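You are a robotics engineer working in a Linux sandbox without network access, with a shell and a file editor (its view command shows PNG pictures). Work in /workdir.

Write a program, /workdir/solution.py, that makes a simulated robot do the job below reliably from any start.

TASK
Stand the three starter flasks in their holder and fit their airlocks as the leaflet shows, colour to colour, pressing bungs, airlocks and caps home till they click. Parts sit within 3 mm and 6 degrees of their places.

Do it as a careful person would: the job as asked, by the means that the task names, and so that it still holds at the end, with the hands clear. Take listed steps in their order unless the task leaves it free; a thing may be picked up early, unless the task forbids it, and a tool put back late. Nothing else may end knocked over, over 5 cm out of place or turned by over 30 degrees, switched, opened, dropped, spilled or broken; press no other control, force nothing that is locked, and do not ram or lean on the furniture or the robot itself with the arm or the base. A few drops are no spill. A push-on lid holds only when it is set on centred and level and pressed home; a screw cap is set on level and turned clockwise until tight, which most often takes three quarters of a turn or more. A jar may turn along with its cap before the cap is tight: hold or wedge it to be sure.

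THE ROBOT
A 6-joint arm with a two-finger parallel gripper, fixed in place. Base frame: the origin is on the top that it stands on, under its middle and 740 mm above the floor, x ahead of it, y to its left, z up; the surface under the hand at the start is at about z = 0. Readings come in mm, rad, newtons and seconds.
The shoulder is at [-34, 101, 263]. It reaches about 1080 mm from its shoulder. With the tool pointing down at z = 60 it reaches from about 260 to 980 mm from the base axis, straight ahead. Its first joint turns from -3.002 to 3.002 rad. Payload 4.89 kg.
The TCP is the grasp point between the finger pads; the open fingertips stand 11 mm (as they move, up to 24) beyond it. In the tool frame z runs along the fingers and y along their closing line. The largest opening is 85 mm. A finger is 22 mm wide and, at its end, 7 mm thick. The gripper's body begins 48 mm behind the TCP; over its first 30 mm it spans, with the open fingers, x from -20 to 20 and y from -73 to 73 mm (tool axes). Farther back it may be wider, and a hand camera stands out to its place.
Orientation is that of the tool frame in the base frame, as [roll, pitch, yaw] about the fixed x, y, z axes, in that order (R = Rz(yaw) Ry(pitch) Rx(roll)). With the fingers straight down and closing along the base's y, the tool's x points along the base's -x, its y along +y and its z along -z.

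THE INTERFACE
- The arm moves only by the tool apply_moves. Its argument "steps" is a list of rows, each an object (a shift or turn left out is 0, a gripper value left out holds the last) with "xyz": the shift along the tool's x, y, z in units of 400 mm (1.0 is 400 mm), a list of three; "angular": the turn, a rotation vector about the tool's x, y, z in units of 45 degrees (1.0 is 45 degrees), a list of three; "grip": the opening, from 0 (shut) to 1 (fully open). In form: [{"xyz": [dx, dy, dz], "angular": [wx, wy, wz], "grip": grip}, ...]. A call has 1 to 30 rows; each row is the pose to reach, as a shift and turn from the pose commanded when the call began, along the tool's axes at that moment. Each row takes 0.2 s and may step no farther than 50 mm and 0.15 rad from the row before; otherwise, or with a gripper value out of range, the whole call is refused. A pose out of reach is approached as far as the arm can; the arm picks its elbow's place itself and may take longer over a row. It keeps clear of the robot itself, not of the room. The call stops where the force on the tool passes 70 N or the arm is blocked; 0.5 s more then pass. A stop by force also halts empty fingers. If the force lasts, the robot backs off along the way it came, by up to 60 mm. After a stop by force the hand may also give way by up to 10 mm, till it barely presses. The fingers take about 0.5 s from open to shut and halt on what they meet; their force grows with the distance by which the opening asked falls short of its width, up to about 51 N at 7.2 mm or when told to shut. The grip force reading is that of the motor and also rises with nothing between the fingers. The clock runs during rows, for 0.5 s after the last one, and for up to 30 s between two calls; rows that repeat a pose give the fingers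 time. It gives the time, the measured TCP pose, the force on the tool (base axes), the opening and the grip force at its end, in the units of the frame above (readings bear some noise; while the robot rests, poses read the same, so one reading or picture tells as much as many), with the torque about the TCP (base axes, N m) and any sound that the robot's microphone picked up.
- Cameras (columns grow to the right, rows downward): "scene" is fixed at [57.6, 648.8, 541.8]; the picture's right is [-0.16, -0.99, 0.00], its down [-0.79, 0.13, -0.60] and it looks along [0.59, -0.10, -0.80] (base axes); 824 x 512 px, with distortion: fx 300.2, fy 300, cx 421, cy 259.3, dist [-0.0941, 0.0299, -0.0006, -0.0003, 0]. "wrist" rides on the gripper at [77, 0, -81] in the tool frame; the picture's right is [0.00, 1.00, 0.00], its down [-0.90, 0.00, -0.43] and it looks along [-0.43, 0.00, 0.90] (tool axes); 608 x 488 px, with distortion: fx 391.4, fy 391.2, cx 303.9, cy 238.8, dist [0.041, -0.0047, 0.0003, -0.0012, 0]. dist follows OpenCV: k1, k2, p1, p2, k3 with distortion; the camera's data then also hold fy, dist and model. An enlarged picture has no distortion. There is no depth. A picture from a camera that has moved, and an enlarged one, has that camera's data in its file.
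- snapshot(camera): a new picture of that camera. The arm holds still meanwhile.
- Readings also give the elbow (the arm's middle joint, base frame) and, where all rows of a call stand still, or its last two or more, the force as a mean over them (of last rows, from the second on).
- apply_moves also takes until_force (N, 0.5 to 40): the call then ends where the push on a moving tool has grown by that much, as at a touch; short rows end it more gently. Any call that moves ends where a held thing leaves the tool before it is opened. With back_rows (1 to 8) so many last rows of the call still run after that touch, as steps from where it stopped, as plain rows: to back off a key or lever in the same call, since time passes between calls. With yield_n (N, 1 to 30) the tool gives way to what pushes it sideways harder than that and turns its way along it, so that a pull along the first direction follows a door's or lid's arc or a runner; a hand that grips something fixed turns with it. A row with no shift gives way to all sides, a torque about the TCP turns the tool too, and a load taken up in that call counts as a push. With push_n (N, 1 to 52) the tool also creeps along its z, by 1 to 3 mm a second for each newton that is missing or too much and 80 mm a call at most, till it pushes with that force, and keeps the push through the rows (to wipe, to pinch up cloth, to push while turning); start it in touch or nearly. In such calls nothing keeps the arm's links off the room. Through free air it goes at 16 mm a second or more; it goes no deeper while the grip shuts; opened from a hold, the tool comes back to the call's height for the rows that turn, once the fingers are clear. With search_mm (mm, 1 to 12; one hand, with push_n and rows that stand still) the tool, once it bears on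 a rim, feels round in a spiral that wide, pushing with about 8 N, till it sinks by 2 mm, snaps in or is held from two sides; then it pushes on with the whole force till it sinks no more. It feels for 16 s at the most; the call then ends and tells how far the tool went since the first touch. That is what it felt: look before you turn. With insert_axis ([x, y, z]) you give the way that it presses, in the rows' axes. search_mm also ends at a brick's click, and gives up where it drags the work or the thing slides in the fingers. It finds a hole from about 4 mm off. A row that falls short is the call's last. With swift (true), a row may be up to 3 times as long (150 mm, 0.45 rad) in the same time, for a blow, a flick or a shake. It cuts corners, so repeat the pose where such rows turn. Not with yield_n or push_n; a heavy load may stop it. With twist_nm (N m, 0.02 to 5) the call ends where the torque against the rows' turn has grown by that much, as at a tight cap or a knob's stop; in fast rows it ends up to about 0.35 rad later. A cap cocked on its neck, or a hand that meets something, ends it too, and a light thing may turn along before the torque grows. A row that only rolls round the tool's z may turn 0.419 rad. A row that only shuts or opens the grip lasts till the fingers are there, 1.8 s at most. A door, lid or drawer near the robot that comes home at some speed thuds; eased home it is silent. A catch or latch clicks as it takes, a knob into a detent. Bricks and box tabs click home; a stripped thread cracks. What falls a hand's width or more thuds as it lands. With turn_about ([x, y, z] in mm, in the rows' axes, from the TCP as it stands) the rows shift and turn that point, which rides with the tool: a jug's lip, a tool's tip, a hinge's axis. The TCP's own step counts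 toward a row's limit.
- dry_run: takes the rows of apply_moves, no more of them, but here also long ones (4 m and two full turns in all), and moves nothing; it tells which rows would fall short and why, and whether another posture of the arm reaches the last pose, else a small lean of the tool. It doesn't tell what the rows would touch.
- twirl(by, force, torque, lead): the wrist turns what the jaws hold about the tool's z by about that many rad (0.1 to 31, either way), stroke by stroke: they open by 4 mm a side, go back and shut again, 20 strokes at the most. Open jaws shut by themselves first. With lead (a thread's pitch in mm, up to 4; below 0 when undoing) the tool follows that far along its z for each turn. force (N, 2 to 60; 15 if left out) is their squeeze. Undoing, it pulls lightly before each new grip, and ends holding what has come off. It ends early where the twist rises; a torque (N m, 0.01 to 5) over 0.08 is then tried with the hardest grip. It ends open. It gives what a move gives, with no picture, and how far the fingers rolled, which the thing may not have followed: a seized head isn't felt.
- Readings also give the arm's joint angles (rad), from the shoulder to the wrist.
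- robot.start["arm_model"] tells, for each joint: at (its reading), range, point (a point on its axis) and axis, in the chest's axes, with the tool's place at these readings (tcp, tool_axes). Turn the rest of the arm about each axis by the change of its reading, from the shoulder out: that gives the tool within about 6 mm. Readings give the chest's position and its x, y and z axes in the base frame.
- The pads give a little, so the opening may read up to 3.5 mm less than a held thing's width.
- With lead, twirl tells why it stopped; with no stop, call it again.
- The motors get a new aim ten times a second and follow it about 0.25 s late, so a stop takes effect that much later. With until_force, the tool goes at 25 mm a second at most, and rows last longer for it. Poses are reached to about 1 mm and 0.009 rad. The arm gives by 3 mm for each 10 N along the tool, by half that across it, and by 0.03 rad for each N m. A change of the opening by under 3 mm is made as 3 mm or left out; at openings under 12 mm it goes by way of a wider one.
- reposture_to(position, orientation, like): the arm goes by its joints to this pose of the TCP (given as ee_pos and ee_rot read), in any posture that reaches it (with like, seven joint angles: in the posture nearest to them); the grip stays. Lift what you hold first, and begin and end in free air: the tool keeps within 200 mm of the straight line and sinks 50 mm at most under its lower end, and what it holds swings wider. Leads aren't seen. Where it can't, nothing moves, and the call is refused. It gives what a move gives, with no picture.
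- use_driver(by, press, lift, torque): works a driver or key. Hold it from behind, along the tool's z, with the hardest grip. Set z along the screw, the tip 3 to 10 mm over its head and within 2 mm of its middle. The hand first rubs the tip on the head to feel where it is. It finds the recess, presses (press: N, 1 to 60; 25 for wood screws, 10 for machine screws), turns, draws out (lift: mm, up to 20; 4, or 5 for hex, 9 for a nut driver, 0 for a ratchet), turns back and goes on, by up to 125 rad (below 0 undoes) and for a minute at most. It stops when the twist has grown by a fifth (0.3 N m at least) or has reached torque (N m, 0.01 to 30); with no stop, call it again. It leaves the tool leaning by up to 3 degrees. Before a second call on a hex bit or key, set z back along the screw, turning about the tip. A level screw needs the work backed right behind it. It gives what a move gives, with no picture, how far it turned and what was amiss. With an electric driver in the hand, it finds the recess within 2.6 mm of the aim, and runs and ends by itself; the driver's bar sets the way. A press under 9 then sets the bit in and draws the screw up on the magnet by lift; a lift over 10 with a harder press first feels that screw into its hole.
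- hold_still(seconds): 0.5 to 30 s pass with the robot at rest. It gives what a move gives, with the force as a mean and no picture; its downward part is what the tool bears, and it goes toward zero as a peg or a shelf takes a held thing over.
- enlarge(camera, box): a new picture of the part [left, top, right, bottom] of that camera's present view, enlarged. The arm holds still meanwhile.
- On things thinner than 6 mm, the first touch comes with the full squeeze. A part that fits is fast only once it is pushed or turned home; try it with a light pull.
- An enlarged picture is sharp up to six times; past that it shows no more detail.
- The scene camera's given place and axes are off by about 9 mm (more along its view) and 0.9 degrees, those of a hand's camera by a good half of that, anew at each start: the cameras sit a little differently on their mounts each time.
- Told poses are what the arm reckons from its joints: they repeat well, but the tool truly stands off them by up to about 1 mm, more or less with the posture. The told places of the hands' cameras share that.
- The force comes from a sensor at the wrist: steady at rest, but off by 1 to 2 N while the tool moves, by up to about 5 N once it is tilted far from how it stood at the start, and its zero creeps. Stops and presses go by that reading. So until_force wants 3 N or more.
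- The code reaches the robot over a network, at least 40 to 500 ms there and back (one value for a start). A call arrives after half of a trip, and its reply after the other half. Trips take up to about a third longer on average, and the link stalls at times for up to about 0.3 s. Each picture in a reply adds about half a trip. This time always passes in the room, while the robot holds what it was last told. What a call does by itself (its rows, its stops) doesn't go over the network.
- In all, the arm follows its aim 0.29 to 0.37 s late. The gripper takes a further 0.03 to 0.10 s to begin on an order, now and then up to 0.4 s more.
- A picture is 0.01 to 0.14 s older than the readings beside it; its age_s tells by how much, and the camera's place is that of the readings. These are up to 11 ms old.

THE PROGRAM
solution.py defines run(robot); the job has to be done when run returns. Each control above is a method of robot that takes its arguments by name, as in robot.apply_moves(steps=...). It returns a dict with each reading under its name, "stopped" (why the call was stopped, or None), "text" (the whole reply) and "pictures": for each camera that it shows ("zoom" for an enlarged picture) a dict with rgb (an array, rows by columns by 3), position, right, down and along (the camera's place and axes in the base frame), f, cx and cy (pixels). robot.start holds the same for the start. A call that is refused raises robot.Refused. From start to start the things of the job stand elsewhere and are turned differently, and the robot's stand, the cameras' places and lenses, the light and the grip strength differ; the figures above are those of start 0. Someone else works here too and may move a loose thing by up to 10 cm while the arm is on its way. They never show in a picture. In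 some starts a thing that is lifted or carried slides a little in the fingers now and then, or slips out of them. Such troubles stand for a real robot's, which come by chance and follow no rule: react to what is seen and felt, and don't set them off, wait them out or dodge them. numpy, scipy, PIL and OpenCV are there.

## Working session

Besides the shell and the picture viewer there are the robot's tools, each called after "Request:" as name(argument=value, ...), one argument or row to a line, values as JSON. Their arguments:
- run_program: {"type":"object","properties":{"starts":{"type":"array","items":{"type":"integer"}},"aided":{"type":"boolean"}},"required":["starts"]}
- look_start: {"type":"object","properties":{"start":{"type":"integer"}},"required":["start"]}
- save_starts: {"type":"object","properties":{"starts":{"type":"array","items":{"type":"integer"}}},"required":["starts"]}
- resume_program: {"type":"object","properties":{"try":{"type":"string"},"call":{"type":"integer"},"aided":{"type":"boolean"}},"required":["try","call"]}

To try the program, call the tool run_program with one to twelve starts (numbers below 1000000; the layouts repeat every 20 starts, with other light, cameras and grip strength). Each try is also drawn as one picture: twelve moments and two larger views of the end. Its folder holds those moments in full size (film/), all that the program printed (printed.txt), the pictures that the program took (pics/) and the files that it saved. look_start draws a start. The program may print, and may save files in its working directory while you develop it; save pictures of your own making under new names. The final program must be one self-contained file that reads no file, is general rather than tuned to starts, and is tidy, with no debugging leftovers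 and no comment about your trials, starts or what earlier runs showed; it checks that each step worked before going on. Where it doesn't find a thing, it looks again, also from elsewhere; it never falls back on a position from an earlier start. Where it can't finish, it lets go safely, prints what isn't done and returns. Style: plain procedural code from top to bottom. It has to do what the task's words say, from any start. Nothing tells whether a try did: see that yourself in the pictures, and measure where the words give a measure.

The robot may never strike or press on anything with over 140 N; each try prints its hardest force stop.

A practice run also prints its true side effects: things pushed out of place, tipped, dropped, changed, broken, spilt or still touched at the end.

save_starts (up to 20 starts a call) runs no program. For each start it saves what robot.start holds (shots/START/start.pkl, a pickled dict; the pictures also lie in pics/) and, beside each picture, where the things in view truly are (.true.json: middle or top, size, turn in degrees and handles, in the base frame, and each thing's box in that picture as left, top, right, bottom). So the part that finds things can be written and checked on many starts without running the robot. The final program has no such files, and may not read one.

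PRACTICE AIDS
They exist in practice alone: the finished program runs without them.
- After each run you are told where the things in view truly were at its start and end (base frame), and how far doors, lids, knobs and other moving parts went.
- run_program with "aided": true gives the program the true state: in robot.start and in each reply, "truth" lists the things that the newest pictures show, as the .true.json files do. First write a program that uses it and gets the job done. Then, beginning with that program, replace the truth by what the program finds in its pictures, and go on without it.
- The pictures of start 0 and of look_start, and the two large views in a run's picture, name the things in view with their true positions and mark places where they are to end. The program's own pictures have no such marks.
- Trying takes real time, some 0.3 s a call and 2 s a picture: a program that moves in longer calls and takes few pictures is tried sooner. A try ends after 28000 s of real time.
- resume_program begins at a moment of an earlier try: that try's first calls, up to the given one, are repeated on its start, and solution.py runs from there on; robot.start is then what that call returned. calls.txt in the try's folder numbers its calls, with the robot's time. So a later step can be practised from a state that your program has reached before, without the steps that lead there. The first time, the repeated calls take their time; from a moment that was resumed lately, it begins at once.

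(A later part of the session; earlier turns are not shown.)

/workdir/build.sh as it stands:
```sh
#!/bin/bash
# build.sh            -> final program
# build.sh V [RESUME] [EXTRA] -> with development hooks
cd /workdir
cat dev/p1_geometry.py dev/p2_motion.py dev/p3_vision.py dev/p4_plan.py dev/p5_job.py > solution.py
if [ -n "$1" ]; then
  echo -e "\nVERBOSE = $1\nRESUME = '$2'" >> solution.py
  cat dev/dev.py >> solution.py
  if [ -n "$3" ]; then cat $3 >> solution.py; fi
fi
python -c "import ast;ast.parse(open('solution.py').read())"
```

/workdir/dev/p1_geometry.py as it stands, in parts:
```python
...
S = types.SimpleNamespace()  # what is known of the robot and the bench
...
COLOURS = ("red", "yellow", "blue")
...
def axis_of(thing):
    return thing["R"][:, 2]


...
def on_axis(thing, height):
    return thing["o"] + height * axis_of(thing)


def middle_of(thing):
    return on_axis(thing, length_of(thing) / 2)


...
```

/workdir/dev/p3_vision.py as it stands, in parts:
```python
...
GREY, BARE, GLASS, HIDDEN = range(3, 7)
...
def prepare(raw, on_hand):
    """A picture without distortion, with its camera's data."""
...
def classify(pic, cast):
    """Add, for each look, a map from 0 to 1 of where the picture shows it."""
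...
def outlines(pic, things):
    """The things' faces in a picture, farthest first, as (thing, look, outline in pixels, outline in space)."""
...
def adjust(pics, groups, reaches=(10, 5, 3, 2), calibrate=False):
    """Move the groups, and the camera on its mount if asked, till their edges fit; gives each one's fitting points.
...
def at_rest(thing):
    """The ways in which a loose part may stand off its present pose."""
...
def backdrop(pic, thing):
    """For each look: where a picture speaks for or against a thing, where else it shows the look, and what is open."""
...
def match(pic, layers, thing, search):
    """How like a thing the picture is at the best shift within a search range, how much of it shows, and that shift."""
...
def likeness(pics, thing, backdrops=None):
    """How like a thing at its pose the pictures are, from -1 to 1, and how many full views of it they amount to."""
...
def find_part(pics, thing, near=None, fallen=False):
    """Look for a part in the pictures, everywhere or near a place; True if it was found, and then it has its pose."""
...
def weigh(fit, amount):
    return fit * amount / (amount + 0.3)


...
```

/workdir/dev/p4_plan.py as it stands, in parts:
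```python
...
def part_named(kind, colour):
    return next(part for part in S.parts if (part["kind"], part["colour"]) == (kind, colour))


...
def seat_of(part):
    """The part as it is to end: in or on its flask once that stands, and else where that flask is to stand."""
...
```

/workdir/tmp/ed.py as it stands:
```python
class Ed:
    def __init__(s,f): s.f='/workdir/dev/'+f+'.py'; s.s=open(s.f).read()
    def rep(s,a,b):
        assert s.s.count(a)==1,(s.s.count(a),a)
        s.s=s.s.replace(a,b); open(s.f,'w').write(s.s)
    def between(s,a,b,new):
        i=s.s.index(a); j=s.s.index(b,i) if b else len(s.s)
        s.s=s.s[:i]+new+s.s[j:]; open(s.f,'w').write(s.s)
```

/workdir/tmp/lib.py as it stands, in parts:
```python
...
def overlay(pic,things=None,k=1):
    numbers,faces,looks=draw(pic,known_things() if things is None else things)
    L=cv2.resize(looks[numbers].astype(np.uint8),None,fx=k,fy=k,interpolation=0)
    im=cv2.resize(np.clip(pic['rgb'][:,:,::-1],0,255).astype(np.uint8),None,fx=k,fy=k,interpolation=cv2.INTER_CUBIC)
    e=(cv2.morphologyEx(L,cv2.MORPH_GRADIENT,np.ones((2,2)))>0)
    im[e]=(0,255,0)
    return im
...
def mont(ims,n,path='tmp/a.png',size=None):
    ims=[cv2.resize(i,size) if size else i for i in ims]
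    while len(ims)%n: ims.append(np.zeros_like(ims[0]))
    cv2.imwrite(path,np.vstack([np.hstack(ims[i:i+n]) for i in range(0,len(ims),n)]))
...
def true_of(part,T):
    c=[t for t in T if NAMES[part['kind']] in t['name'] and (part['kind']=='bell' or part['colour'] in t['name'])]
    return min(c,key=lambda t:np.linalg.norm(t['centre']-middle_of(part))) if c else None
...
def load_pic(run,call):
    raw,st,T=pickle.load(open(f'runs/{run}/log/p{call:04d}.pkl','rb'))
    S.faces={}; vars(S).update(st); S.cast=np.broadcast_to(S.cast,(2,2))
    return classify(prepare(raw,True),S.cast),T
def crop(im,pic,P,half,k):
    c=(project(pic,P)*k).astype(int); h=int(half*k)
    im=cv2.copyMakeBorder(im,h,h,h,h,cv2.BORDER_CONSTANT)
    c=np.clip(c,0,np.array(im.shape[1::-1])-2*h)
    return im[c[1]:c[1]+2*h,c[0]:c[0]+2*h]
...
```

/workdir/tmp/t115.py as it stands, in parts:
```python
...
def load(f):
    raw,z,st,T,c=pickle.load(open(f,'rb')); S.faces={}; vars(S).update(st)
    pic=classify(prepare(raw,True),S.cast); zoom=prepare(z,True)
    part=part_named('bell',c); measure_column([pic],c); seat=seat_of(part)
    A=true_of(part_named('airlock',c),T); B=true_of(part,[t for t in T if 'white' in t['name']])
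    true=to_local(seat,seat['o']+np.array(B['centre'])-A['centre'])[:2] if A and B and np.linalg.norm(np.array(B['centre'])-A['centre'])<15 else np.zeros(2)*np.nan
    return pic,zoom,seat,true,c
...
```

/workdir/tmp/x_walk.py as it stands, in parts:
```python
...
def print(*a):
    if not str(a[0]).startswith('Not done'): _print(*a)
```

```bash
cd /workdir; cat > tmp/t216.py <<'E'
exec(open('/workdir/tmp/lib.py').read())
import glob
run=glob.glob('runs/126*')[0][5:]
for colour,calls in (('red',(32,34)),('yellow',(63,65)),('blue',(111,113)),('blue',(115,117,119)),('red',(153,)),('red',(155,157)),('red',(155,157,159)),('red',(161,163,165,167,169,171)),('red',(173,175)),('yellow',(499,501)),('blue',(545,547)),('yellow',(591,593))):
    L=[load_pic(run,c) for c in calls]; pics=[l[0] for l in L]; T=sum((l[1] for l in L),[])
    f=part_named('flask',colour); f['state']='lost'
    ok=find_part(pics,f,None,True)
    t=true_of(f,T)
    n=adjust(pics,[at_rest(f)],(3,2))[0]
    seat=seat_of(f); seat['state']='loose'
    print(colour,calls,ok,'fit,amount',np.array(likeness(pics,f)),'edges',n,'err',t and middle_of(f)-t['centre'],t and t['tilt'],'| seat',end=' ')
    f.update(seat); n=adjust(pics,[at_rest(f)],(8,4,2))[0]; print(np.array(likeness(pics,f)),n)
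E
python tmp/t216.py
```

```text
red (32, 34) True fit,amount [0.7  1.29] edges 181 err [-0.05 -0.5   0.  ] 0 | seat [0. 0.] 0
yellow (63, 65) True fit,amount [0.95 1.99] edges 92 err [ 0.34  1.6  -1.45] 101 | seat [0. 0.] 0
blue (111, 113) True fit,amount [0.86 1.  ] edges 15 err [-141.6   -32.51   12.92] 101 | seat [-0.95  0.76] 17
blue (115, 117, 119) True fit,amount [0.83 1.97] edges 204 err [ 0.06 -0.47 -0.99] 101 | seat [-0.7   0.49] 46
red (153,) False fit,amount [0.15 0.29] edges 121 err [ 0.44 -0.4   0.99] 0 | seat [0.15 0.29] 126
red (155, 157) True fit,amount [0.44 0.36] edges 10 err [-126.95 -221.47  -56.48] 0 | seat [0.02 0.7 ] 169
red (155, 157, 159) True fit,amount [0.44 0.5 ] edges 17 err [-135.02 -219.56  -52.83] 0 | seat [0.02 1.06] 231
red (161, 163, 165, 167, 169, 171) True fit,amount [0.81 1.42] edges 24 err [-434.27   82.97  -54.27] 0 | seat [0.64 2.46] 165
red (173, 175) True fit,amount [0.81 1.41] edges 36 err [-457.76   63.27  -74.04] 0 | seat [0. 0.] 0
yellow (499, 501) True fit,amount [0.92 1.57] edges 186 err [ 0.7  -0.76  0.  ] 0 | seat [-0.01  0.03] 0
blue (545, 547) True fit,amount [0.82 1.39] edges 121 err [-0.82 -0.88 -1.07] 101 | seat [-0.89  0.91] 34
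yellow (591, 593) True fit,amount [0.93 1.03] edges 97 err [ 0.39 -0.62  1.14] 91 | seat [-0.64  0.29] 6
```

```bash
cd /workdir; cat > tmp/t217.py <<'E'
exec(open('/workdir/tmp/lib.py').read())
import glob
run=glob.glob('runs/126*')[0][5:]
ims=[];ls=[]
for c in (153,155,157,159):
    pic,T=load_pic(run,c)
    f=part_named('flask','red'); f['state']='lost'; f.update(seat_of(f),state='loose')
    adjust([pic],[at_rest(f)],(8,4,2))
    lay=backdrop(pic,f)[0]; print(match(pic,backdrop(pic,f),f,2))
    P=on_axis(f,70); half=130 if c==153 else 65; k=1.5 if c==153 else 3
    ims.append(cv2.resize(crop(overlay(pic,None,3),pic,P,half,3),(390,390)))
    im=cv2.resize((np.dstack([0*lay[...,0],lay[...,0],lay[...,1]])*255).astype(np.uint8),None,fx=3,fy=3,interpolation=0)
    for _,look,o,_ in outlines(pic,[f]):
        if look<BARE: cv2.polylines(im,[np.round(o*3+1).astype(np.int32)],True,(255,255,255),1)
    ls.append(cv2.resize(crop(im,pic,P,half,3),(390,390)))
mont(ims+ls,4)
E
python tmp/t217.py
```

```text
(np.float32(0.1583562), np.float32(0.28869388), array([0, 1]))
(np.float32(0.12262989), np.float32(0.31713867), array([0, 1]))
(np.float32(-0.03658645), np.float32(0.37848777), array([0, 1]))
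(np.float32(0.012695156), np.float32(0.3649304), array([1, 0]))
```

View /workdir/tmp/a.png

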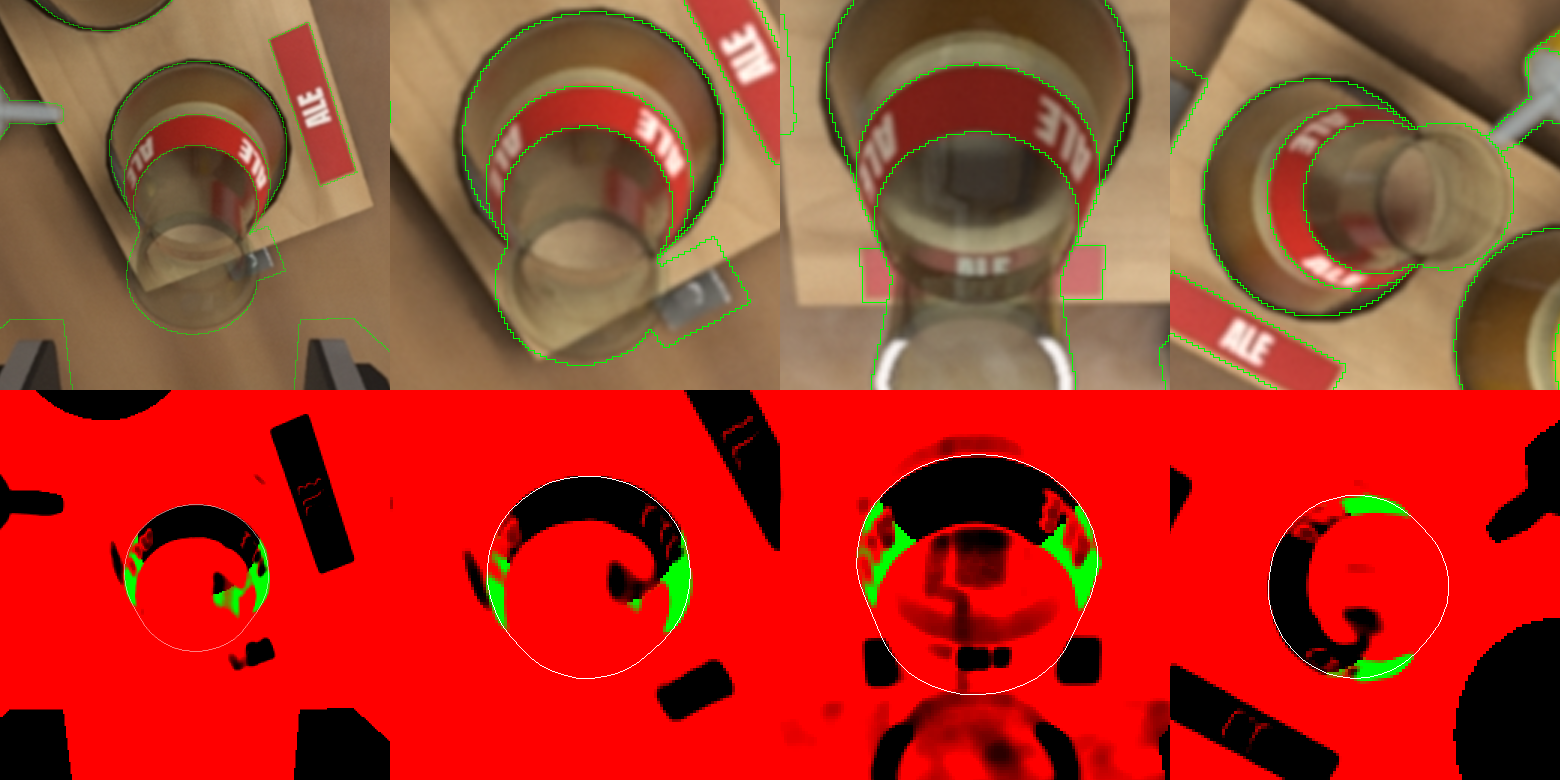

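```bash
cd /workdir; cat > tmp/e2.py <<'E'
import sys; sys.path.insert(0,'/workdir/tmp')
from ed import Ed
e=Ed('p3_vision')
e.rep('''        layers[look] = np.dstack([np.where(taken, 0, shown), against]).astype(np.float32)
''','''        shared = 0.5 * shown * ~covering * (thing["kind"] == "flask")  # its band may lie before its pocket's floor
        layers[look] = np.dstack([np.where(taken, shared, shown), against]).astype(np.float32)
''')
e.rep('''    for guess in guesses[:3]:
        thing.update(guess)
        adjust(pics, [at_rest(thing)], (8, 4, 2))
        best = max(best, (weigh(*likeness(pics, thing, backdrops)), dict(thing)), key=lambda b: b[0])
''','''    for guess in guesses[:3] + [dict(seat_of(thing), state=thing["state"])] * (kind == "flask"):
        thing.update(guess)
        if adjust(pics, [at_rest(thing)], (8, 4, 2))[0] >= 45 * (kind == "flask"):  # smaller parts fit few of its edges
            best = max(best, (weigh(*likeness(pics, thing, backdrops)), dict(thing)), key=lambda b: b[0])
''')
E
python tmp/e2.py; python tmp/t216.py; cat tmp/t155.py
```

```text
red (32, 34) True fit,amount [0.7  1.31] edges 181 err [-0.05 -0.5   0.  ] 0 | seat [0. 0.] 0
yellow (63, 65) True fit,amount [0.95 1.99] edges 92 err [ 0.34  1.6  -1.45] 101 | seat [0. 0.] 0
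blue (111, 113) False fit,amount [-0.95  1.25] edges 3 err [147.03  31.17 140.81] 101 | seat [-0.17  1.31] 17
blue (115, 117, 119) True fit,amount [0.83 2.  ] edges 204 err [ 0.06 -0.47 -0.99] 101 | seat [0.06 1.04] 46
red (153,) True fit,amount [0.62 0.61] edges 123 err [ 0.4  -0.4   1.15] 0 | seat [0.63 0.61] 126
red (155, 157) True fit,amount [0.43 1.3 ] edges 165 err [ 0.77 -0.82  0.46] 0 | seat [0.44 1.3 ] 169
red (155, 157, 159) True fit,amount [0.44 1.96] edges 238 err [ 0.9  -0.75  0.13] 0 | seat [0.45 1.96] 231
red (161, 163, 165, 167, 169, 171) True fit,amount [0.64 2.78] edges 165 err [1.11 0.43 0.15] 0 | seat [0.64 2.78] 165
red (173, 175) False fit,amount [0.44 0.99] edges 18 err [-438.14   82.38  -51.2 ] 0 | seat [0. 0.] 0
yellow (499, 501) True fit,amount [0.92 1.59] edges 186 err [ 0.7  -0.76  0.  ] 0 | seat [-0.01  0.03] 0
blue (545, 547) True fit,amount [0.82 1.39] edges 121 err [-0.82 -0.88 -1.07] 101 | seat [-0.4   1.28] 34
yellow (591, 593) True fit,amount [0.92 1.03] edges 97 err [ 0.35 -0.53  1.44] 91 | seat [-0.01  0.56] 6
exec(open('/workdir/tmp/lib.py').read())
import glob
for run in sys.argv[1:]:
    fs=sorted(glob.glob(f'runs/{run}/log/p*.pkl'))
    pics=[];TT={}
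    for f in fs[:9]:
        raw,st,T=pickle.load(open(f,'rb')); S.faces={}; vars(S).update(st); pics.append(prepare(raw,True))
        for t in T: TT[t['name'],tuple(t['centre'])]=t
    old=pickle.load(open(fs[12],'rb'))[1]['cast']
    S.cast=measure_cast(pics)
    for p in pics: classify(p,S.cast)
    calibrate_camera(pics); find_fixtures(pics)
    S.parts = [dict(new_thing(kind, colour, S.holder["o"], np.eye(3)), state="lost", failures=0, moves=0) for kind in ("flask", "bung", "cap", "airlock", "bell") for colour in COLOURS]
    found = [part for part in S.parts if find_part(pics, part)]
    adjust(pics, [on_table(S.holder)] + [at_rest(part) for part in found], (4, 3, 2), calibrate=True)
    err=[np.linalg.norm(true_of(p,TT.values())['centre']-middle_of(p)) for p in found]
    print(run,old,S.cast.ravel(),'lost',[name_of(p) for p in S.parts if p['state']=='lost'],'max err %.1f'%max(err),'min like %.2f'%min(weigh(*likeness(pics,p)) for p in found),[f['kind'] for f in S.fixtures])
    if '1209' in run:
        print([(name_of(p),round(float(weigh(*likeness(pics,p))),2)) for p in found])
        mont([x for p in pics[1:8:3] for x in (rgb_im(p),maps_im(p))],2)
```

```bash
cd /workdir; cat > tmp/t218.py <<'E'
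exec(open('/workdir/tmp/lib.py').read())
cv2.setNumThreads(1)
import glob
runs=[r[5:] for r in sorted(glob.glob('runs/1[01]*')) if len(glob.glob(r+'/log/p00[01]*.pkl'))>=9 and os.path.exists(r+'/log/c0020.pkl')]
runs=runs[::max(1,len(runs)//44)][int(sys.argv[1])::2]
for run in runs:
    fs=sorted(glob.glob(f'runs/{run}/log/p*.pkl')); raws=[pickle.load(open(f,'rb')) for f in fs[:9]]
    st=pickle.load(open(f'runs/{run}/log/c0020.pkl','rb')); S.faces={}; vars(S).update(st); S.cast=np.broadcast_to(S.cast,(2,2))
    pics=[classify(prepare(r[0],True),S.cast) for r in raws]; T=sum((r[2] for r in raws),[])
    out=[]
    others=[p for p in S.parts]; keep=[dict(p) for p in others]
    for c in COLOURS:
        for p in others: p['state']='lost'
        f=part_named('flask',c)
        ok=find_part(pics,f); t=true_of(f,T); n=adjust(pics,[at_rest(f)],(2,))[0]; w=weigh(*likeness(pics,f)); e=np.linalg.norm(middle_of(f)-t['centre']) if t else -1
        worst=(-9,0)
        for p,k in zip(others,keep): p.update(k)
        for sub in (pics,pics[:1],pics[-1:],pics[-2:-1],pics[-2:]):
            f['state']='lost'; f.update(seat_of(f),state='loose'); m=adjust(sub,[at_rest(f)],(8,4,2))[0]; worst=max(worst,(round(float(weigh(*likeness(sub,f))),2),int(m)))
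        for p,k in zip(others,keep): p.update(k)
        out.append(f'{int(ok)} {n:3d} {w:.2f} e{e:.1f} {worst}')
    print(run,' | '.join(out),flush=True)
E
(python tmp/t218.py 0 > tmp/o0.txt 2>&1 & python tmp/t218.py 1 > tmp/o1.txt 2>&1; wait); cat tmp/o0.txt tmp/o1.txt | cut -c1-150
```

```text
(no output)
```

```bash
cd /workdir; for r in runs/1[012]*; do if [ -d $r/log ]; then echo -n "$(basename $r):$(ls $r/log | grep -c '^p00[01]'):$(ls $r/log | grep '^c' | head -1) "; fi; done | cut -c1-2500; ls runs/117_start2041/log | head -12
```

```text
100_start1085:8:c0020.pkl 100_start1086:8:c0020.pkl 100_start1089:8:c0020.pkl 100_start1092:8:c0020.pkl 101_start1085:8:c0020.pkl 101_start1086:8:c0020.pkl 101_start1092:8:c0020.pkl 102_start1085:8:c0020.pkl 102_start1086:8:c0020.pkl 102_start1092:8:c0020.pkl 102_start1093:8:c0020.pkl 103_start1094:8:c0020.pkl 103_start1095:8:c0020.pkl 103_start1098:8:c0020.pkl 103_start1099:8:c0020.pkl 103_start1100:8:c0020.pkl 103_start1104:8:c0020.pkl 105_start1109:8:c0020.pkl 105_start1112:8:c0020.pkl 105_start1115:8:c0020.pkl 105_start1120:8:c0020.pkl 106_start1121:8:c0020.pkl 106_start1123:8:c0020.pkl 106_start1124:8:c0020.pkl 106_start1125:8:c0020.pkl 106_start1126:8:c0020.pkl 106_start1127:8:c0020.pkl 106_start1128:8:c0020.pkl 106_start1130:8:c0020.pkl 106_start1131:8:c0032.pkl 106_start1135:8:c0020.pkl 107_start1136:8:c0020.pkl 107_start1137:8:c0020.pkl 107_start1138:8:c0020.pkl 107_start1139:8:c0020.pkl 107_start1140:8:c0020.pkl 107_start1141:8:c0020.pkl 107_start1143:8:c0020.pkl 107_start1144:8:c0020.pkl 107_start1145:8:c0020.pkl 107_start1146:8:c0020.pkl 107_start1147:8:c0020.pkl 107_start1148:8:c0020.pkl 109_start1149:8:c0020.pkl 109_start1169:8:c0020.pkl 109_start1189:8:c0020.pkl 109_start1209:8:c0032.pkl 110_start1149:8:c0020.pkl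 110_start1161:8:c0020.pkl 110_start1164:8:c0020.pkl 110_start1209:8:c0032.pkl 110_start1229:8:c0020.pkl 110_start1249:8:c0020.pkl 111_start1150:8:c0020.pkl 111_start1151:8:c0020.pkl 111_start1152:8:c0020.pkl 111_start1153:8:c0020.pkl 111_start1154:8:c0020.pkl 111_start1155:8:c0020.pkl 111_start1156:8:c0020.pkl 111_start1157:8:c0020.pkl 111_start1158:8:c0020.pkl 111_start1159:8:c0020.pkl 111_start1209:8:c0104.pkl 111_start1269:8:c0020.pkl 113_start119:8:c0020.pkl 113_start1209:8:c0020.pkl 113_start3005:8:c0020.pkl 113_start3014:8:c0020.pkl 113_start38:7:c0022.pkl 113_start52:8:c0020.pkl 113_start59:8:c0020.pkl 113_start70:8:c0020.pkl 113_start81:8:c0020.pkl 113_start90:8:c0020.pkl 113_start94:8:c0020.pkl 114_start119:0: 115_start1172:8:c0020.pkl 115_start1179:8:c0020.pkl 115_start1181:8:c0020.pkl 115_start1189:8:c0020.pkl 117_start2034:8:c0020.pkl 117_start2041:8:c0020.pkl 118_start2041:8:c0020.pkl 119_start2041:0:c0020.pkl 120_start2041:0:c0020.pkl 126_start2041:0:c0034.pkl 
c0020.pkl
c0037.pkl
c0057.pkl
c0074.pkl
c0094.pkl
c0112.pkl
c0130.pkl
c0148.pkl
c0167.pkl
c0185.pkl
c0215.pkl
c0249.pkl
```

```bash
cd /workdir; sed -i 's/>=9 and/>=8 and/' tmp/t218.py; (timeout 550 python tmp/t218.py 0 > tmp/o0.txt 2>&1 & timeout 550 python tmp/t218.py 1 > tmp/o1.txt 2>&1; wait); cat tmp/o0.txt tmp/o1.txt | cut -c1-150 | tail -80
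```

```text
100_start1085 1 361 0.60 e0.4 (0.07, 22) | 1 259 0.90 e0.5 (0.17, 32) | 1 292 0.65 e0.5 (0.18, 22)
100_start1089 1 336 0.52 e0.2 (0.07, 2) | 1 216 0.83 e0.3 (0.08, 5) | 1 245 0.71 e0.7 (0.16, 23)
101_start1085 1 370 0.60 e0.6 (0.05, 25) | 1 248 0.90 e0.6 (0.21, 42) | 1 302 0.66 e0.3 (0.18, 22)
101_start1092 1 388 0.75 e1.2 (0.1, 82) | 1 437 0.89 e1.2 (0.29, 108) | 1 303 0.75 e0.2 (0.2, 23)
102_start1086 1  94 0.39 e0.7 (-0.08, 4) | 1 283 0.92 e0.4 (0.07, 22) | 1 152 0.61 e0.3 (0.26, 18)
102_start1093 1 300 0.49 e0.6 (0.07, 28) | 1 449 0.93 e0.3 (0.07, 69) | 1 173 0.65 e0.6 (0.22, 35)
103_start1095 1 190 0.57 e0.1 (0.5, 90) | 1 378 0.90 e0.3 (0.16, 31) | 1 100 0.51 e0.9 (0.22, 37)
103_start1099 1 441 0.67 e0.4 (0.39, 90) | 1 196 0.82 e0.8 (0.08, 28) | 1  98 0.62 e1.3 (0.08, 53)
103_start1104 1 252 0.69 e0.7 (0.15, 24) | 1 358 0.89 e0.5 (0.11, 57) | 1 139 0.61 e0.7 (0.11, 25)
105_start1112 1 282 0.70 e0.8 (0.09, 4) | 1 426 0.91 e1.4 (0.13, 33) | 1 298 0.67 e0.7 (0.26, 9)
105_start1120 1 303 0.54 e1.4 (0.52, 116) | 1 235 0.86 e2.0 (0.07, 29) | 1 105 0.54 e1.3 (0.2, 22)
106_start1123 1 548 0.63 e0.7 (0.05, 23) | 1 295 0.90 e1.0 (0.21, 68) | 1 278 0.70 e0.9 (-0.06, 13)
106_start1125 1 308 0.54 e0.4 (0.1, 25) | 1 270 0.90 e0.1 (0.21, 74) | 1 248 0.66 e0.4 (0.13, 22)
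106_start1127 1 380 0.58 e0.2 (0.09, 24) | 1 277 0.90 e0.6 (0.21, 74) | 1 317 0.67 e0.8 (0.15, 23)
106_start1130 1 276 0.55 e1.0 (0.1, 3) | 1 223 0.88 e0.6 (0.15, 4) | 1 143 0.68 e1.0 (0.18, 22)
107_start1136 1 183 0.52 e1.1 (0.13, 26) | 1 315 0.87 e1.4 (-0.09, 64) | 1 333 0.72 e0.7 (0.17, 22)
107_start1138 1 374 0.55 e0.7 (0.1, 26) | 1 400 0.91 e0.8 (0.41, 85) | 1 136 0.70 e0.6 (0.17, 23)
107_start1140 1 455 0.54 e0.4 (0.28, 58) | 1 289 0.92 e0.9 (0.16, 60) | 1 108 0.39 e0.6 (0.06, 11)
107_start1143 1 416 0.50 e0.6 (0.1, 26) | 1 349 0.88 e1.5 (0.12, 28) | 1 216 0.60 e0.3 (-0.1, 10)
107_start1145 1 239 0.74 e165.0 (0.74, 226) | 1 267 0.88 e1.3 (-0.05, 23) | 1 243 0.58 e1.2 (0.23, 26)
107_start1147 1 370 0.58 e0.5 (0.24, 49) | 1 335 0.90 e0.2 (0.17, 69) | 1 398 0.76 e0.2 (0.47, 51)
109_start1149 1 321 0.53 e0.9 (0.08, 5) | 1 310 0.85 e0.5 (0.17, 37) | 1 201 0.64 e1.8 (0.19, 45)
109_start1189 1 438 0.63 e2.0 (0.13, 25) | 1 293 0.82 e1.7 (0.31, 70) | 1 257 0.71 e2.6 (0.19, 21)
110_start1161 1  72 0.50 e1.3 (0.04, 8) | 1 243 0.91 e1.3 (0.15, 26) | 1 193 0.64 e1.1 (0.1, 60)
110_start1229 1 329 0.63 e0.6 (0.1, 55) | 1 203 0.87 e0.8 (0.23, 52) | 1 198 0.61 e1.2 (0.11, 60)
111_start1150 1 388 0.60 e0.7 (0.07, 24) | 1 257 0.87 e0.9 (0.12, 30) | 1 121 0.62 e0.7 (0.23, 55)
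111_start1152 1 238 0.70 e0.4 (0.05, 58) | 1 412 0.90 e0.8 (0.14, 7) | 1 380 0.63 e1.3 (-0.02, 9)
111_start1154 1 272 0.60 e0.5 (0.13, 25) | 1 383 0.92 e0.9 (0.15, 68) | 1 223 0.66 e1.5 (0.36, 18)
111_start1156 1 139 0.54 e0.7 (0.01, 63) | 1 379 0.89 e0.4 (0.24, 29) | 1 328 0.62 e1.2 (-0.0, 11)
111_start1158 1 553 0.67 e1.4 (0.1, 3) | 1 243 0.88 e1.1 (0.13, 28) | 1 200 0.69 e1.1 (0.22, 23)
111_start1269 1 412 0.68 e0.5 (0.03, 9) | 1 276 0.87 e2.2 (0.14, 64) | 1 275 0.71 e1.4 (0.11, 21)
113_start1209 1 314 0.59 e1.1 (0.03, 57) | 1 217 0.77 e0.8 (0.13, 91) | 1 187 0.78 e1.7 (0.03, 19)
113_start3014 1 226 0.60 e0.0 (-0.15, 8) | 1 455 0.92 e0.9 (0.08, 26) | 1 222 0.64 e1.4 (0.31, 15)
113_start59 1 225 0.73 e135.1 (0.74, 192) | 1 190 0.85 e0.8 (0.04, 65) | 1 149 0.66 e0.9 (0.11, 25)
113_start81 1  93 0.45 e0.3 (0.13, 2) | 1 257 0.90 e0.2 (0.31, 66) | 1 220 0.68 e0.8 (0.07, 20)
113_start94 1 246 0.66 e0.9 (0.13, 28) | 1 458 0.91 e0.4 (0.73, 116) | 1 259 0.66 e0.1 (0.36, 24)
115_start1179 1 453 0.69 e0.7 (0.53, 141) | 1 222 0.86 e1.7 (0.1, 30) | 1  93 0.59 e0.9 (0.05, 21)
115_start1189 1 438 0.63 e2.0 (0.11, 28) | 1 281 0.82 e1.7 (-0.04, 10) | 1 255 0.70 e2.6 (0.2, 21)
117_start2041 1 153 0.61 e0.8 (0.15, 58) | 1 297 0.91 e0.3 (0.03, 23) | 1 141 0.53 e0.4 (0.26, 41)
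100_start1086 1  98 0.40 e0.9 (-0.08, 7) | 1 291 0.91 e0.3 (0.08, 23) | 1 152 0.60 e0.4 (0.29, 21)
100_start1092 1 384 0.75 e1.1 (0.07, 82) | 1 447 0.89 e1.3 (0.32, 96) | 1 305 0.75 e0.2 (0.19, 21)
101_start1086 1  98 0.41 e0.8 (-0.11, 10) | 1 284 0.91 e0.5 (0.07, 22) | 1 150 0.60 e0.3 (0.28, 21)
102_start1085 1 362 0.60 e0.3 (0.06, 22) | 1 264 0.91 e0.6 (0.27, 34) | 1 301 0.65 e0.6 (0.17, 21)
102_start1092 1 388 0.75 e1.2 (0.07, 26) | 1 444 0.89 e1.3 (0.26, 108) | 1 300 0.75 e0.2 (0.2, 21)
103_start1094 1 219 0.62 e1.5 (0.08, 4) | 1 457 0.92 e0.8 (0.14, 3) | 1 246 0.68 e0.5 (0.33, 15)
103_start1098 1 345 0.59 e0.3 (0.07, 19) | 1 385 0.90 e0.9 (0.13, 30) | 1  90 0.53 e0.4 (0.22, 20)
103_start1100 1 231 0.76 e183.5 (0.75, 210) | 1 280 0.89 e0.5 (0.31, 46) | 1 143 0.62 e0.8 (0.12, 25)
105_start1109 1 398 0.59 e0.5 (0.08, 27) | 1 250 0.83 e1.0 (0.29, 53) | 1 259 0.66 e1.2 (0.19, 20)
105_start1115 1 105 0.65 e214.8 (0.65, 137) | 1 395 0.91 e1.5 (0.17, 74) | 1 155 0.63 e1.3 (-0.01, 41)
106_start1121 1  78 0.42 e1.6 (0.2, 29) | 1 237 0.91 e1.1 (0.27, 78) | 1 139 0.60 e2.0 (0.17, 21)
106_start1124 1 243 0.61 e0.3 (0.12, 15) | 1 335 0.92 e0.9 (0.11, 47) | 1 162 0.61 e1.1 (0.04, 23)
106_start1126 1  60 0.42 e1.4 (0.07, 6) | 1 217 0.89 e0.5 (0.2, 69) | 1 184 0.55 e0.4 (0.28, 20)
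106_start1128 1 244 0.64 e2.4 (0.48, 116) | 1 391 0.83 e1.5 (0.1, 31) | 1 230 0.64 e1.6 (0.22, 21)
106_start1135 1 238 0.57 e0.4 (0.13, 25) | 1 423 0.92 e0.7 (0.21, 69) | 1 163 0.68 e0.8 (0.13, 58)
107_start1137 1 335 0.72 e0.3 (0.55, 131) | 1 403 0.92 e1.1 (0.18, 48) | 1  99 0.61 e455.5 (0.61, 99)
107_start1139 1 478 0.73 e0.9 (0.47, 87) | 1 228 0.84 e0.5 (0.1, 32) | 1 113 0.61 e0.8 (0.06, 25)
107_start1141 1 113 0.65 e0.4 (0.12, 19) | 1 254 0.91 e0.3 (0.23, 74) | 1 249 0.68 e0.6 (0.12, 23)
107_start1144 1 255 0.67 e2.0 (0.15, 26) | 1 386 0.91 e2.5 (0.14, 57) | 1 209 0.74 e2.9 (0.07, 19)
107_start1146 1  68 0.48 e1.5 (-0.13, 8) | 1 265 0.89 e1.5 (0.09, 28) | 1 206 0.62 e1.3 (0.29, 21)
107_start1148 1 140 0.61 e1.5 (0.3, 71) | 1 365 0.89 e1.0 (0.04, 27) | 1 278 0.77 e1.3 (0.42, 47)
109_start1169 1 394 0.69 e0.4 (0.04, 6) | 1 202 0.82 e0.4 (0.23, 42) | 1 216 0.70 e1.0 (0.12, 55)
110_start1149 1 323 0.53 e1.0 (-0.02, 4) | 1 331 0.85 e0.6 (0.07, 28) | 1 203 0.65 e1.9 (0.22, 50)
110_start1164 1 263 0.69 e0.5 (0.16, 25) | 1 383 0.92 e1.1 (0.17, 58) | 1 112 0.55 e1.2 (0.1, 25)
110_start1249 1 345 0.62 e0.4 (0.07, 67) | 1 197 0.86 e1.0 (0.21, 57) | 1 190 0.71 e0.3 (0.12, 60)
111_start1151 1 318 0.63 e1.4 (0.42, 77) | 1 292 0.90 e1.3 (0.25, 24) | 1 269 0.65 e1.5 (0.23, 21)
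111_start1153 1 349 0.58 e0.8 (0.05, 31) | 1 332 0.91 e0.7 (0.1, 28) | 1 116 0.67 e0.1 (0.2, 23)
111_start1155 1 138 0.66 e214.5 (0.66, 140) | 1 382 0.92 e0.8 (0.08, 52) | 1 153 0.68 e0.9 (0.24, 27)
111_start1157 1 377 0.80 e0.7 (0.11, 52) | 1 436 0.87 e0.6 (0.14, 30) | 1  95 0.56 e0.9 (0.27, 21)
111_start1159 1 364 0.70 e0.4 (0.04, 23) | 1 285 0.87 e1.3 (0.12, 28) | 1 172 0.71 e0.1 (0.08, 24)
113_start119 1 382 0.66 e0.2 (0.34, 93) | 1 225 0.87 e1.4 (-0.09, 54) | 1 130 0.61 e0.9 (0.11, 25)
113_start3005 1 303 0.71 e0.7 (-0.11, 9) | 1 217 0.86 e0.4 (0.03, 25) | 1 293 0.62 e1.0 (0.3, 64)
113_start52 1 398 0.75 e1.2 (0.1, 29) | 1 445 0.89 e0.5 (0.28, 92) | 1 304 0.73 e0.9 (0.19, 36)
113_start70 1 332 0.66 e0.6 (0.07, 6) | 1 272 0.88 e0.7 (0.15, 5) | 1 161 0.72 e2.0 (0.28, 28)
113_start90 1 286 0.54 e0.8 (-0.07, 9) | 1 245 0.90 e1.9 (0.07, 23) | 1 140 0.66 e2.4 (0.15, 23)
115_start1172 1 271 0.74 e0.9 (0.12, 21) | 1 452 0.89 e0.3 (0.13, 24) | 1 341 0.70 e0.5 (0.31, 59)
115_start1181 1  95 0.45 e1.8 (0.11, 26) | 1 292 0.91 e1.1 (0.25, 59) | 1 194 0.64 e1.5 (0.19, 23)
117_start2034 1 259 0.58 e1.7 (0.03, 23) | 1 397 0.92 e1.6 (0.1, 30) | 1 235 0.62 e0.8 (0.33, 24)
118_start2041 1  67 0.47 e0.8 (0.23, 57) | 1 284 0.91 e0.3 (0.23, 30) | 1 170 0.55 e0.2 (0.08, 4)
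```

```bash
cd /workdir; cat > tmp/t219.py <<'E'
exec(open('/workdir/tmp/lib.py').read())
import glob
ims=[]
for run,c in (('107_start1145','red'),('107_start1137','blue'),('113_start94','yellow')):
    fs=sorted(glob.glob(f'runs/{run}/log/p*.pkl')); raws=[pickle.load(open(f,'rb')) for f in fs[:9]]
    st=pickle.load(open(f'runs/{run}/log/c0020.pkl','rb')); S.faces={}; vars(S).update(st); S.cast=np.broadcast_to(S.cast,(2,2))
    pics=[classify(prepare(r[0],True),S.cast) for r in raws]; T=sum((r[2] for r in raws),[])
    f=part_named('flask',c); print(middle_of(f),true_of(f,T)['centre'],middle_of(seat_of(f)))
    f.update(seat_of(f),state='loose'); print(adjust(pics,[at_rest(f)],(8,4,2)),middle_of(f),axis_of(f),[np.round(match(p,backdrop(p,f),f,2)[:2],2).tolist() for p in pics])
    ims+=[overlay(p) for p in (pics[0],pics[-2],pics[-1])]
mont(ims,3,size=(520,416))
E
python tmp/t219.py
```

```text
[296.16 400.4   70.  ] [297.0, 402.0, 70.0] [141.61 430.97  76.  ]
[226] [142.5  430.91  19.72] [ 0.02 -0.02  1.  ] [[0.7599999904632568, 0.5299999713897705], [0.800000011920929, 0.5299999713897705], [0.7900000214576721, 0.5299999713897705], [0.8100000023841858, 0.5299999713897705], [0.8399999737739563, 0.5], [0, 0], [0.0, 0.0], [0.8100000023841858, 0.5199999809265137], [0.8100000023841858, 0.5199999809265137]]
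[-33.94 224.67  70.  ] [-34.0, 225.0, 70.0] [143.44 647.72  76.  ]
[99] [139.66 644.83  34.73] [-0.16 -0.24  0.96] [[0.5400000214576721, 0.49000000953674316], [0.6899999976158142, 0.49000000953674316], [0.46000000834465027, 0.18000000715255737], [0.3199999928474426, 0.15000000596046448], [0.6000000238418579, 0.44999998807907104], [0.7799999713897705, 0.5], [0.800000011920929, 0.46000000834465027], [0.7099999785423279, 0.4300000071525574], [0.6700000166893005, 0.5299999713897705]]
[  9.91 471.61  70.  ] [10.0, 472.0, 70.0] [140.65 542.17  78.55]
[116] [141.8  543.2   30.61] [-0.02  0.2   0.98] [[0.8799999952316284, 0.5199999809265137], [0.7400000095367432, 0.5299999713897705], [0.05000000074505806, 0.019999999552965164], [0.0, 0.0], [0.8199999928474426, 0.5299999713897705], [0.949999988079071, 0.4000000059604645], [0.0, 0.0], [0.7400000095367432, 0.5299999713897705], [0.7099999785423279, 0.5400000214576721]]
```

View /workdir/tmp/a.png

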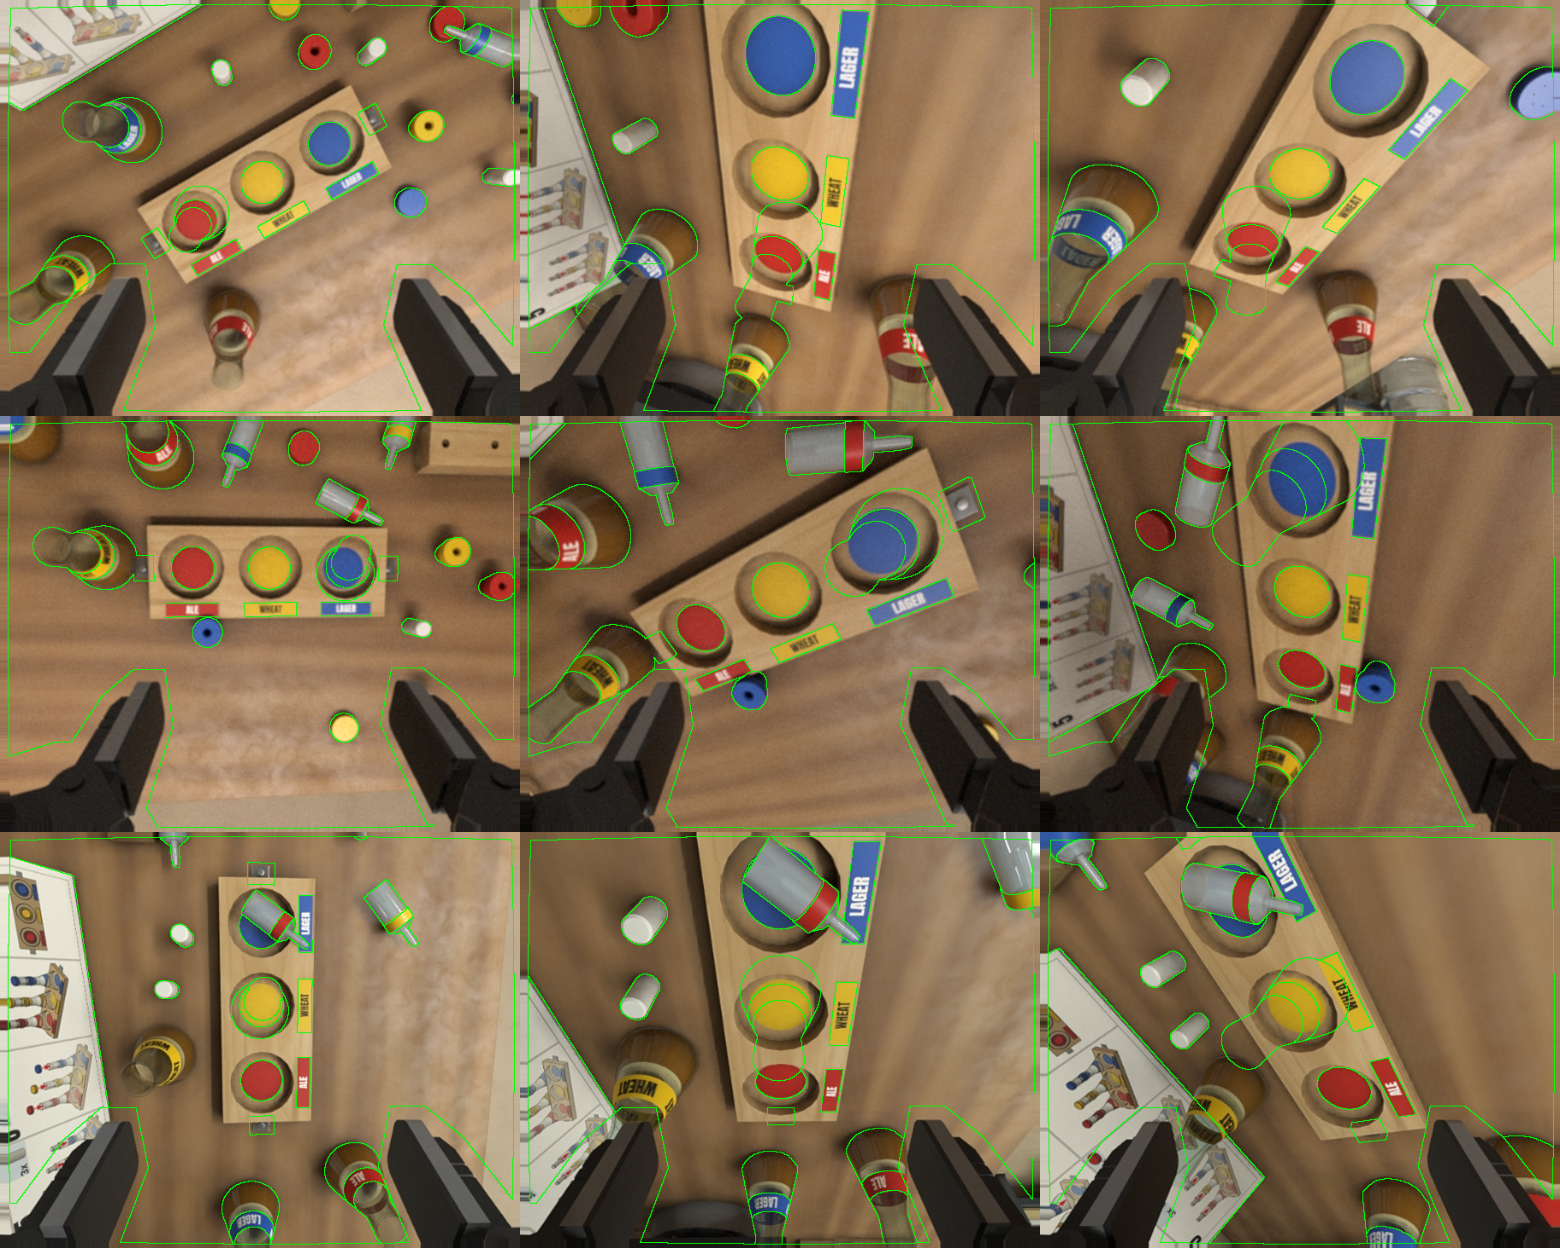

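```bash
cd /workdir; cat > tmp/t220.py <<'E'
exec(open('/workdir/tmp/lib.py').read())
cv2.setNumThreads(1)
import glob
runs=[r[5:] for r in sorted(glob.glob('runs/1[01]*')) if len(glob.glob(r+'/log/p00[01]*.pkl'))>=8 and os.path.exists(r+'/log/c0020.pkl')]
runs=runs[int(sys.argv[1])::2]; out=[]
for run in runs:
    fs=sorted(glob.glob(f'runs/{run}/log/p*.pkl')); raws=[pickle.load(open(f,'rb')) for f in fs[:9]]
    st=pickle.load(open(f'runs/{run}/log/c0020.pkl','rb')); S.faces={}; vars(S).update(st); S.cast=np.broadcast_to(S.cast,(2,2))
    pics=[classify(prepare(r[0],True),S.cast) for r in raws]
    for c in COLOURS:
        f=part_named('flask',c); k=dict(f)
        for si,sub in enumerate((pics,pics[:1],pics[-1:],pics[-2:],[pics[0],pics[-2]],[pics[0]]+pics[-2:])):
            f['state']='lost'; s=seat_of(f); f.update(s,state='loose'); m=adjust(sub,[at_rest(f)],(8,4,2))[0]
            out.append((run,c,si,float(weigh(*likeness(sub,f))),int(m),float(np.linalg.norm(middle_of(f)-middle_of(s))),float(f['o'][2])))
        f.update(k)
pickle.dump(out,open(f'tmp/seat{sys.argv[1]}.pkl','wb'))
E
(timeout 550 python tmp/t220.py 0 & timeout 550 python tmp/t220.py 1; wait); python - <<'E'
import pickle,numpy as np
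R=pickle.load(open('/workdir/tmp/seat0.pkl','rb'))+pickle.load(open('/workdir/tmp/seat1.pkl','rb'))
print(len(R))
for lim in (-4,0,3):
    c=[r for r in R if r[6]>lim and r[4]>=45]
    print(lim,len(c),[(r[2],round(r[3],2),r[4],round(r[5],1),round(r[6],1)) for r in sorted(c,key=lambda r:-r[3])[:8]])
E
```

```text
1404
-4 65 [(0, 0.18, 48, 14.9, -1.8), (0, 0.17, 58, 15.6, -1.7), (0, 0.14, 57, 12.6, 0.3), (0, 0.14, 64, 15.2, -2.4), (0, 0.11, 58, 13.0, 0.0), (0, 0.11, 55, 10.9, 1.5), (0, 0.11, 47, 12.4, -0.5), (0, 0.11, 57, 11.8, 0.9)]
0 37 [(0, 0.14, 57, 12.6, 0.3), (0, 0.11, 58, 13.0, 0.0), (0, 0.11, 55, 10.9, 1.5), (0, 0.11, 57, 11.8, 0.9), (0, 0.04, 65, 11.1, 5.0), (0, 0.02, 52, 9.0, 1.9), (0, 0.02, 61, 10.3, 0.4), (0, 0.01, 71, 9.6, 2.4)]
3 18 [(0, 0.04, 65, 11.1, 5.0), (0, -0.03, 62, 6.8, 4.4), (0, -0.03, 45, 5.7, 3.0), (0, -0.07, 58, 6.4, 5.0), (0, -0.07, 48, 7.9, 10.5), (0, -0.08, 64, 9.4, 4.6), (0, -0.09, 54, 5.1, 8.1), (0, -0.12, 56, 4.4, 11.7)]
```

```bash
cd /workdir; cat > tmp/e3.py <<'E'
import sys; sys.path.insert(0,'/workdir/tmp')
from ed import Ed
e=Ed('p3_vision')
e.rep('''        if adjust(pics, [at_rest(thing)], (8, 4, 2))[0] >= 45 * (kind == "flask"):  # smaller parts fit few of its edges
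''','''        fitting = adjust(pics, [at_rest(thing)], (8, 4, 2))[0]
        if kind != "flask" or fitting >= 45 and thing["o"][2] > -1:  # else it is a smaller part or a pocket's floor
''')
E
python tmp/e3.py; python tmp/t216.py | cut -c1-100; sed -i 's/^        for sub in (pics,pics.*/        for sub in ():/' tmp/t218.py; (timeout 500 python tmp/t218.py 0 > tmp/o0.txt 2>&1 & timeout 500 python tmp/t218.py 1 > tmp/o1.txt 2>&1; wait); cat tmp/o0.txt tmp/o1.txt | wc -l; cat tmp/o0.txt tmp/o1.txt | grep -E " 0 +[0-9]+ |e[0-9]{2,}|e[3-9]\." | cut -c1-150
```

```text
red (32, 34) True fit,amount [0.7  1.31] edges 181 err [-0.05 -0.5   0.  ] 0 | seat [0. 0.] 0
yellow (63, 65) True fit,amount [0.95 1.99] edges 92 err [ 0.34  1.6  -1.45] 101 | seat [0. 0.] 0
blue (111, 113) False fit,amount [-0.95  1.25] edges 3 err [147.03  31.17 140.81] 101 | seat [-0.17 
blue (115, 117, 119) True fit,amount [0.83 2.  ] edges 204 err [ 0.06 -0.47 -0.99] 101 | seat [0.06 
red (153,) True fit,amount [0.62 0.61] edges 123 err [ 0.4  -0.4   1.15] 0 | seat [0.63 0.61] 126
red (155, 157) True fit,amount [0.43 1.3 ] edges 165 err [ 0.77 -0.82  0.46] 0 | seat [0.44 1.3 ] 16
red (155, 157, 159) True fit,amount [0.44 1.96] edges 238 err [ 0.9  -0.75  0.13] 0 | seat [0.45 1.9
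red (161, 163, 165, 167, 169, 171) True fit,amount [0.64 2.78] edges 165 err [1.11 0.43 0.15] 0 | se
red (173, 175) False fit,amount [0.44 0.99] edges 18 err [-438.14   82.38  -51.2 ] 0 | seat [0. 0.] 
yellow (499, 501) True fit,amount [0.92 1.59] edges 186 err [ 0.7  -0.76  0.  ] 0 | seat [-0.01  0.0
blue (545, 547) True fit,amount [0.82 1.39] edges 121 err [-0.82 -0.88 -1.07] 101 | seat [-0.4   1.2
yellow (591, 593) True fit,amount [0.92 1.03] edges 97 err [ 0.35 -0.53  1.44] 91 | seat [-0.01  0.5
78
```

```bash
cd /workdir; ./build.sh; cp solution.py tmp/final_127.py; rm -rf tmp/dev_backup_15; cp -r dev tmp/dev_backup_15; wc -l solution.py
```

```text
1966 solution.py
```

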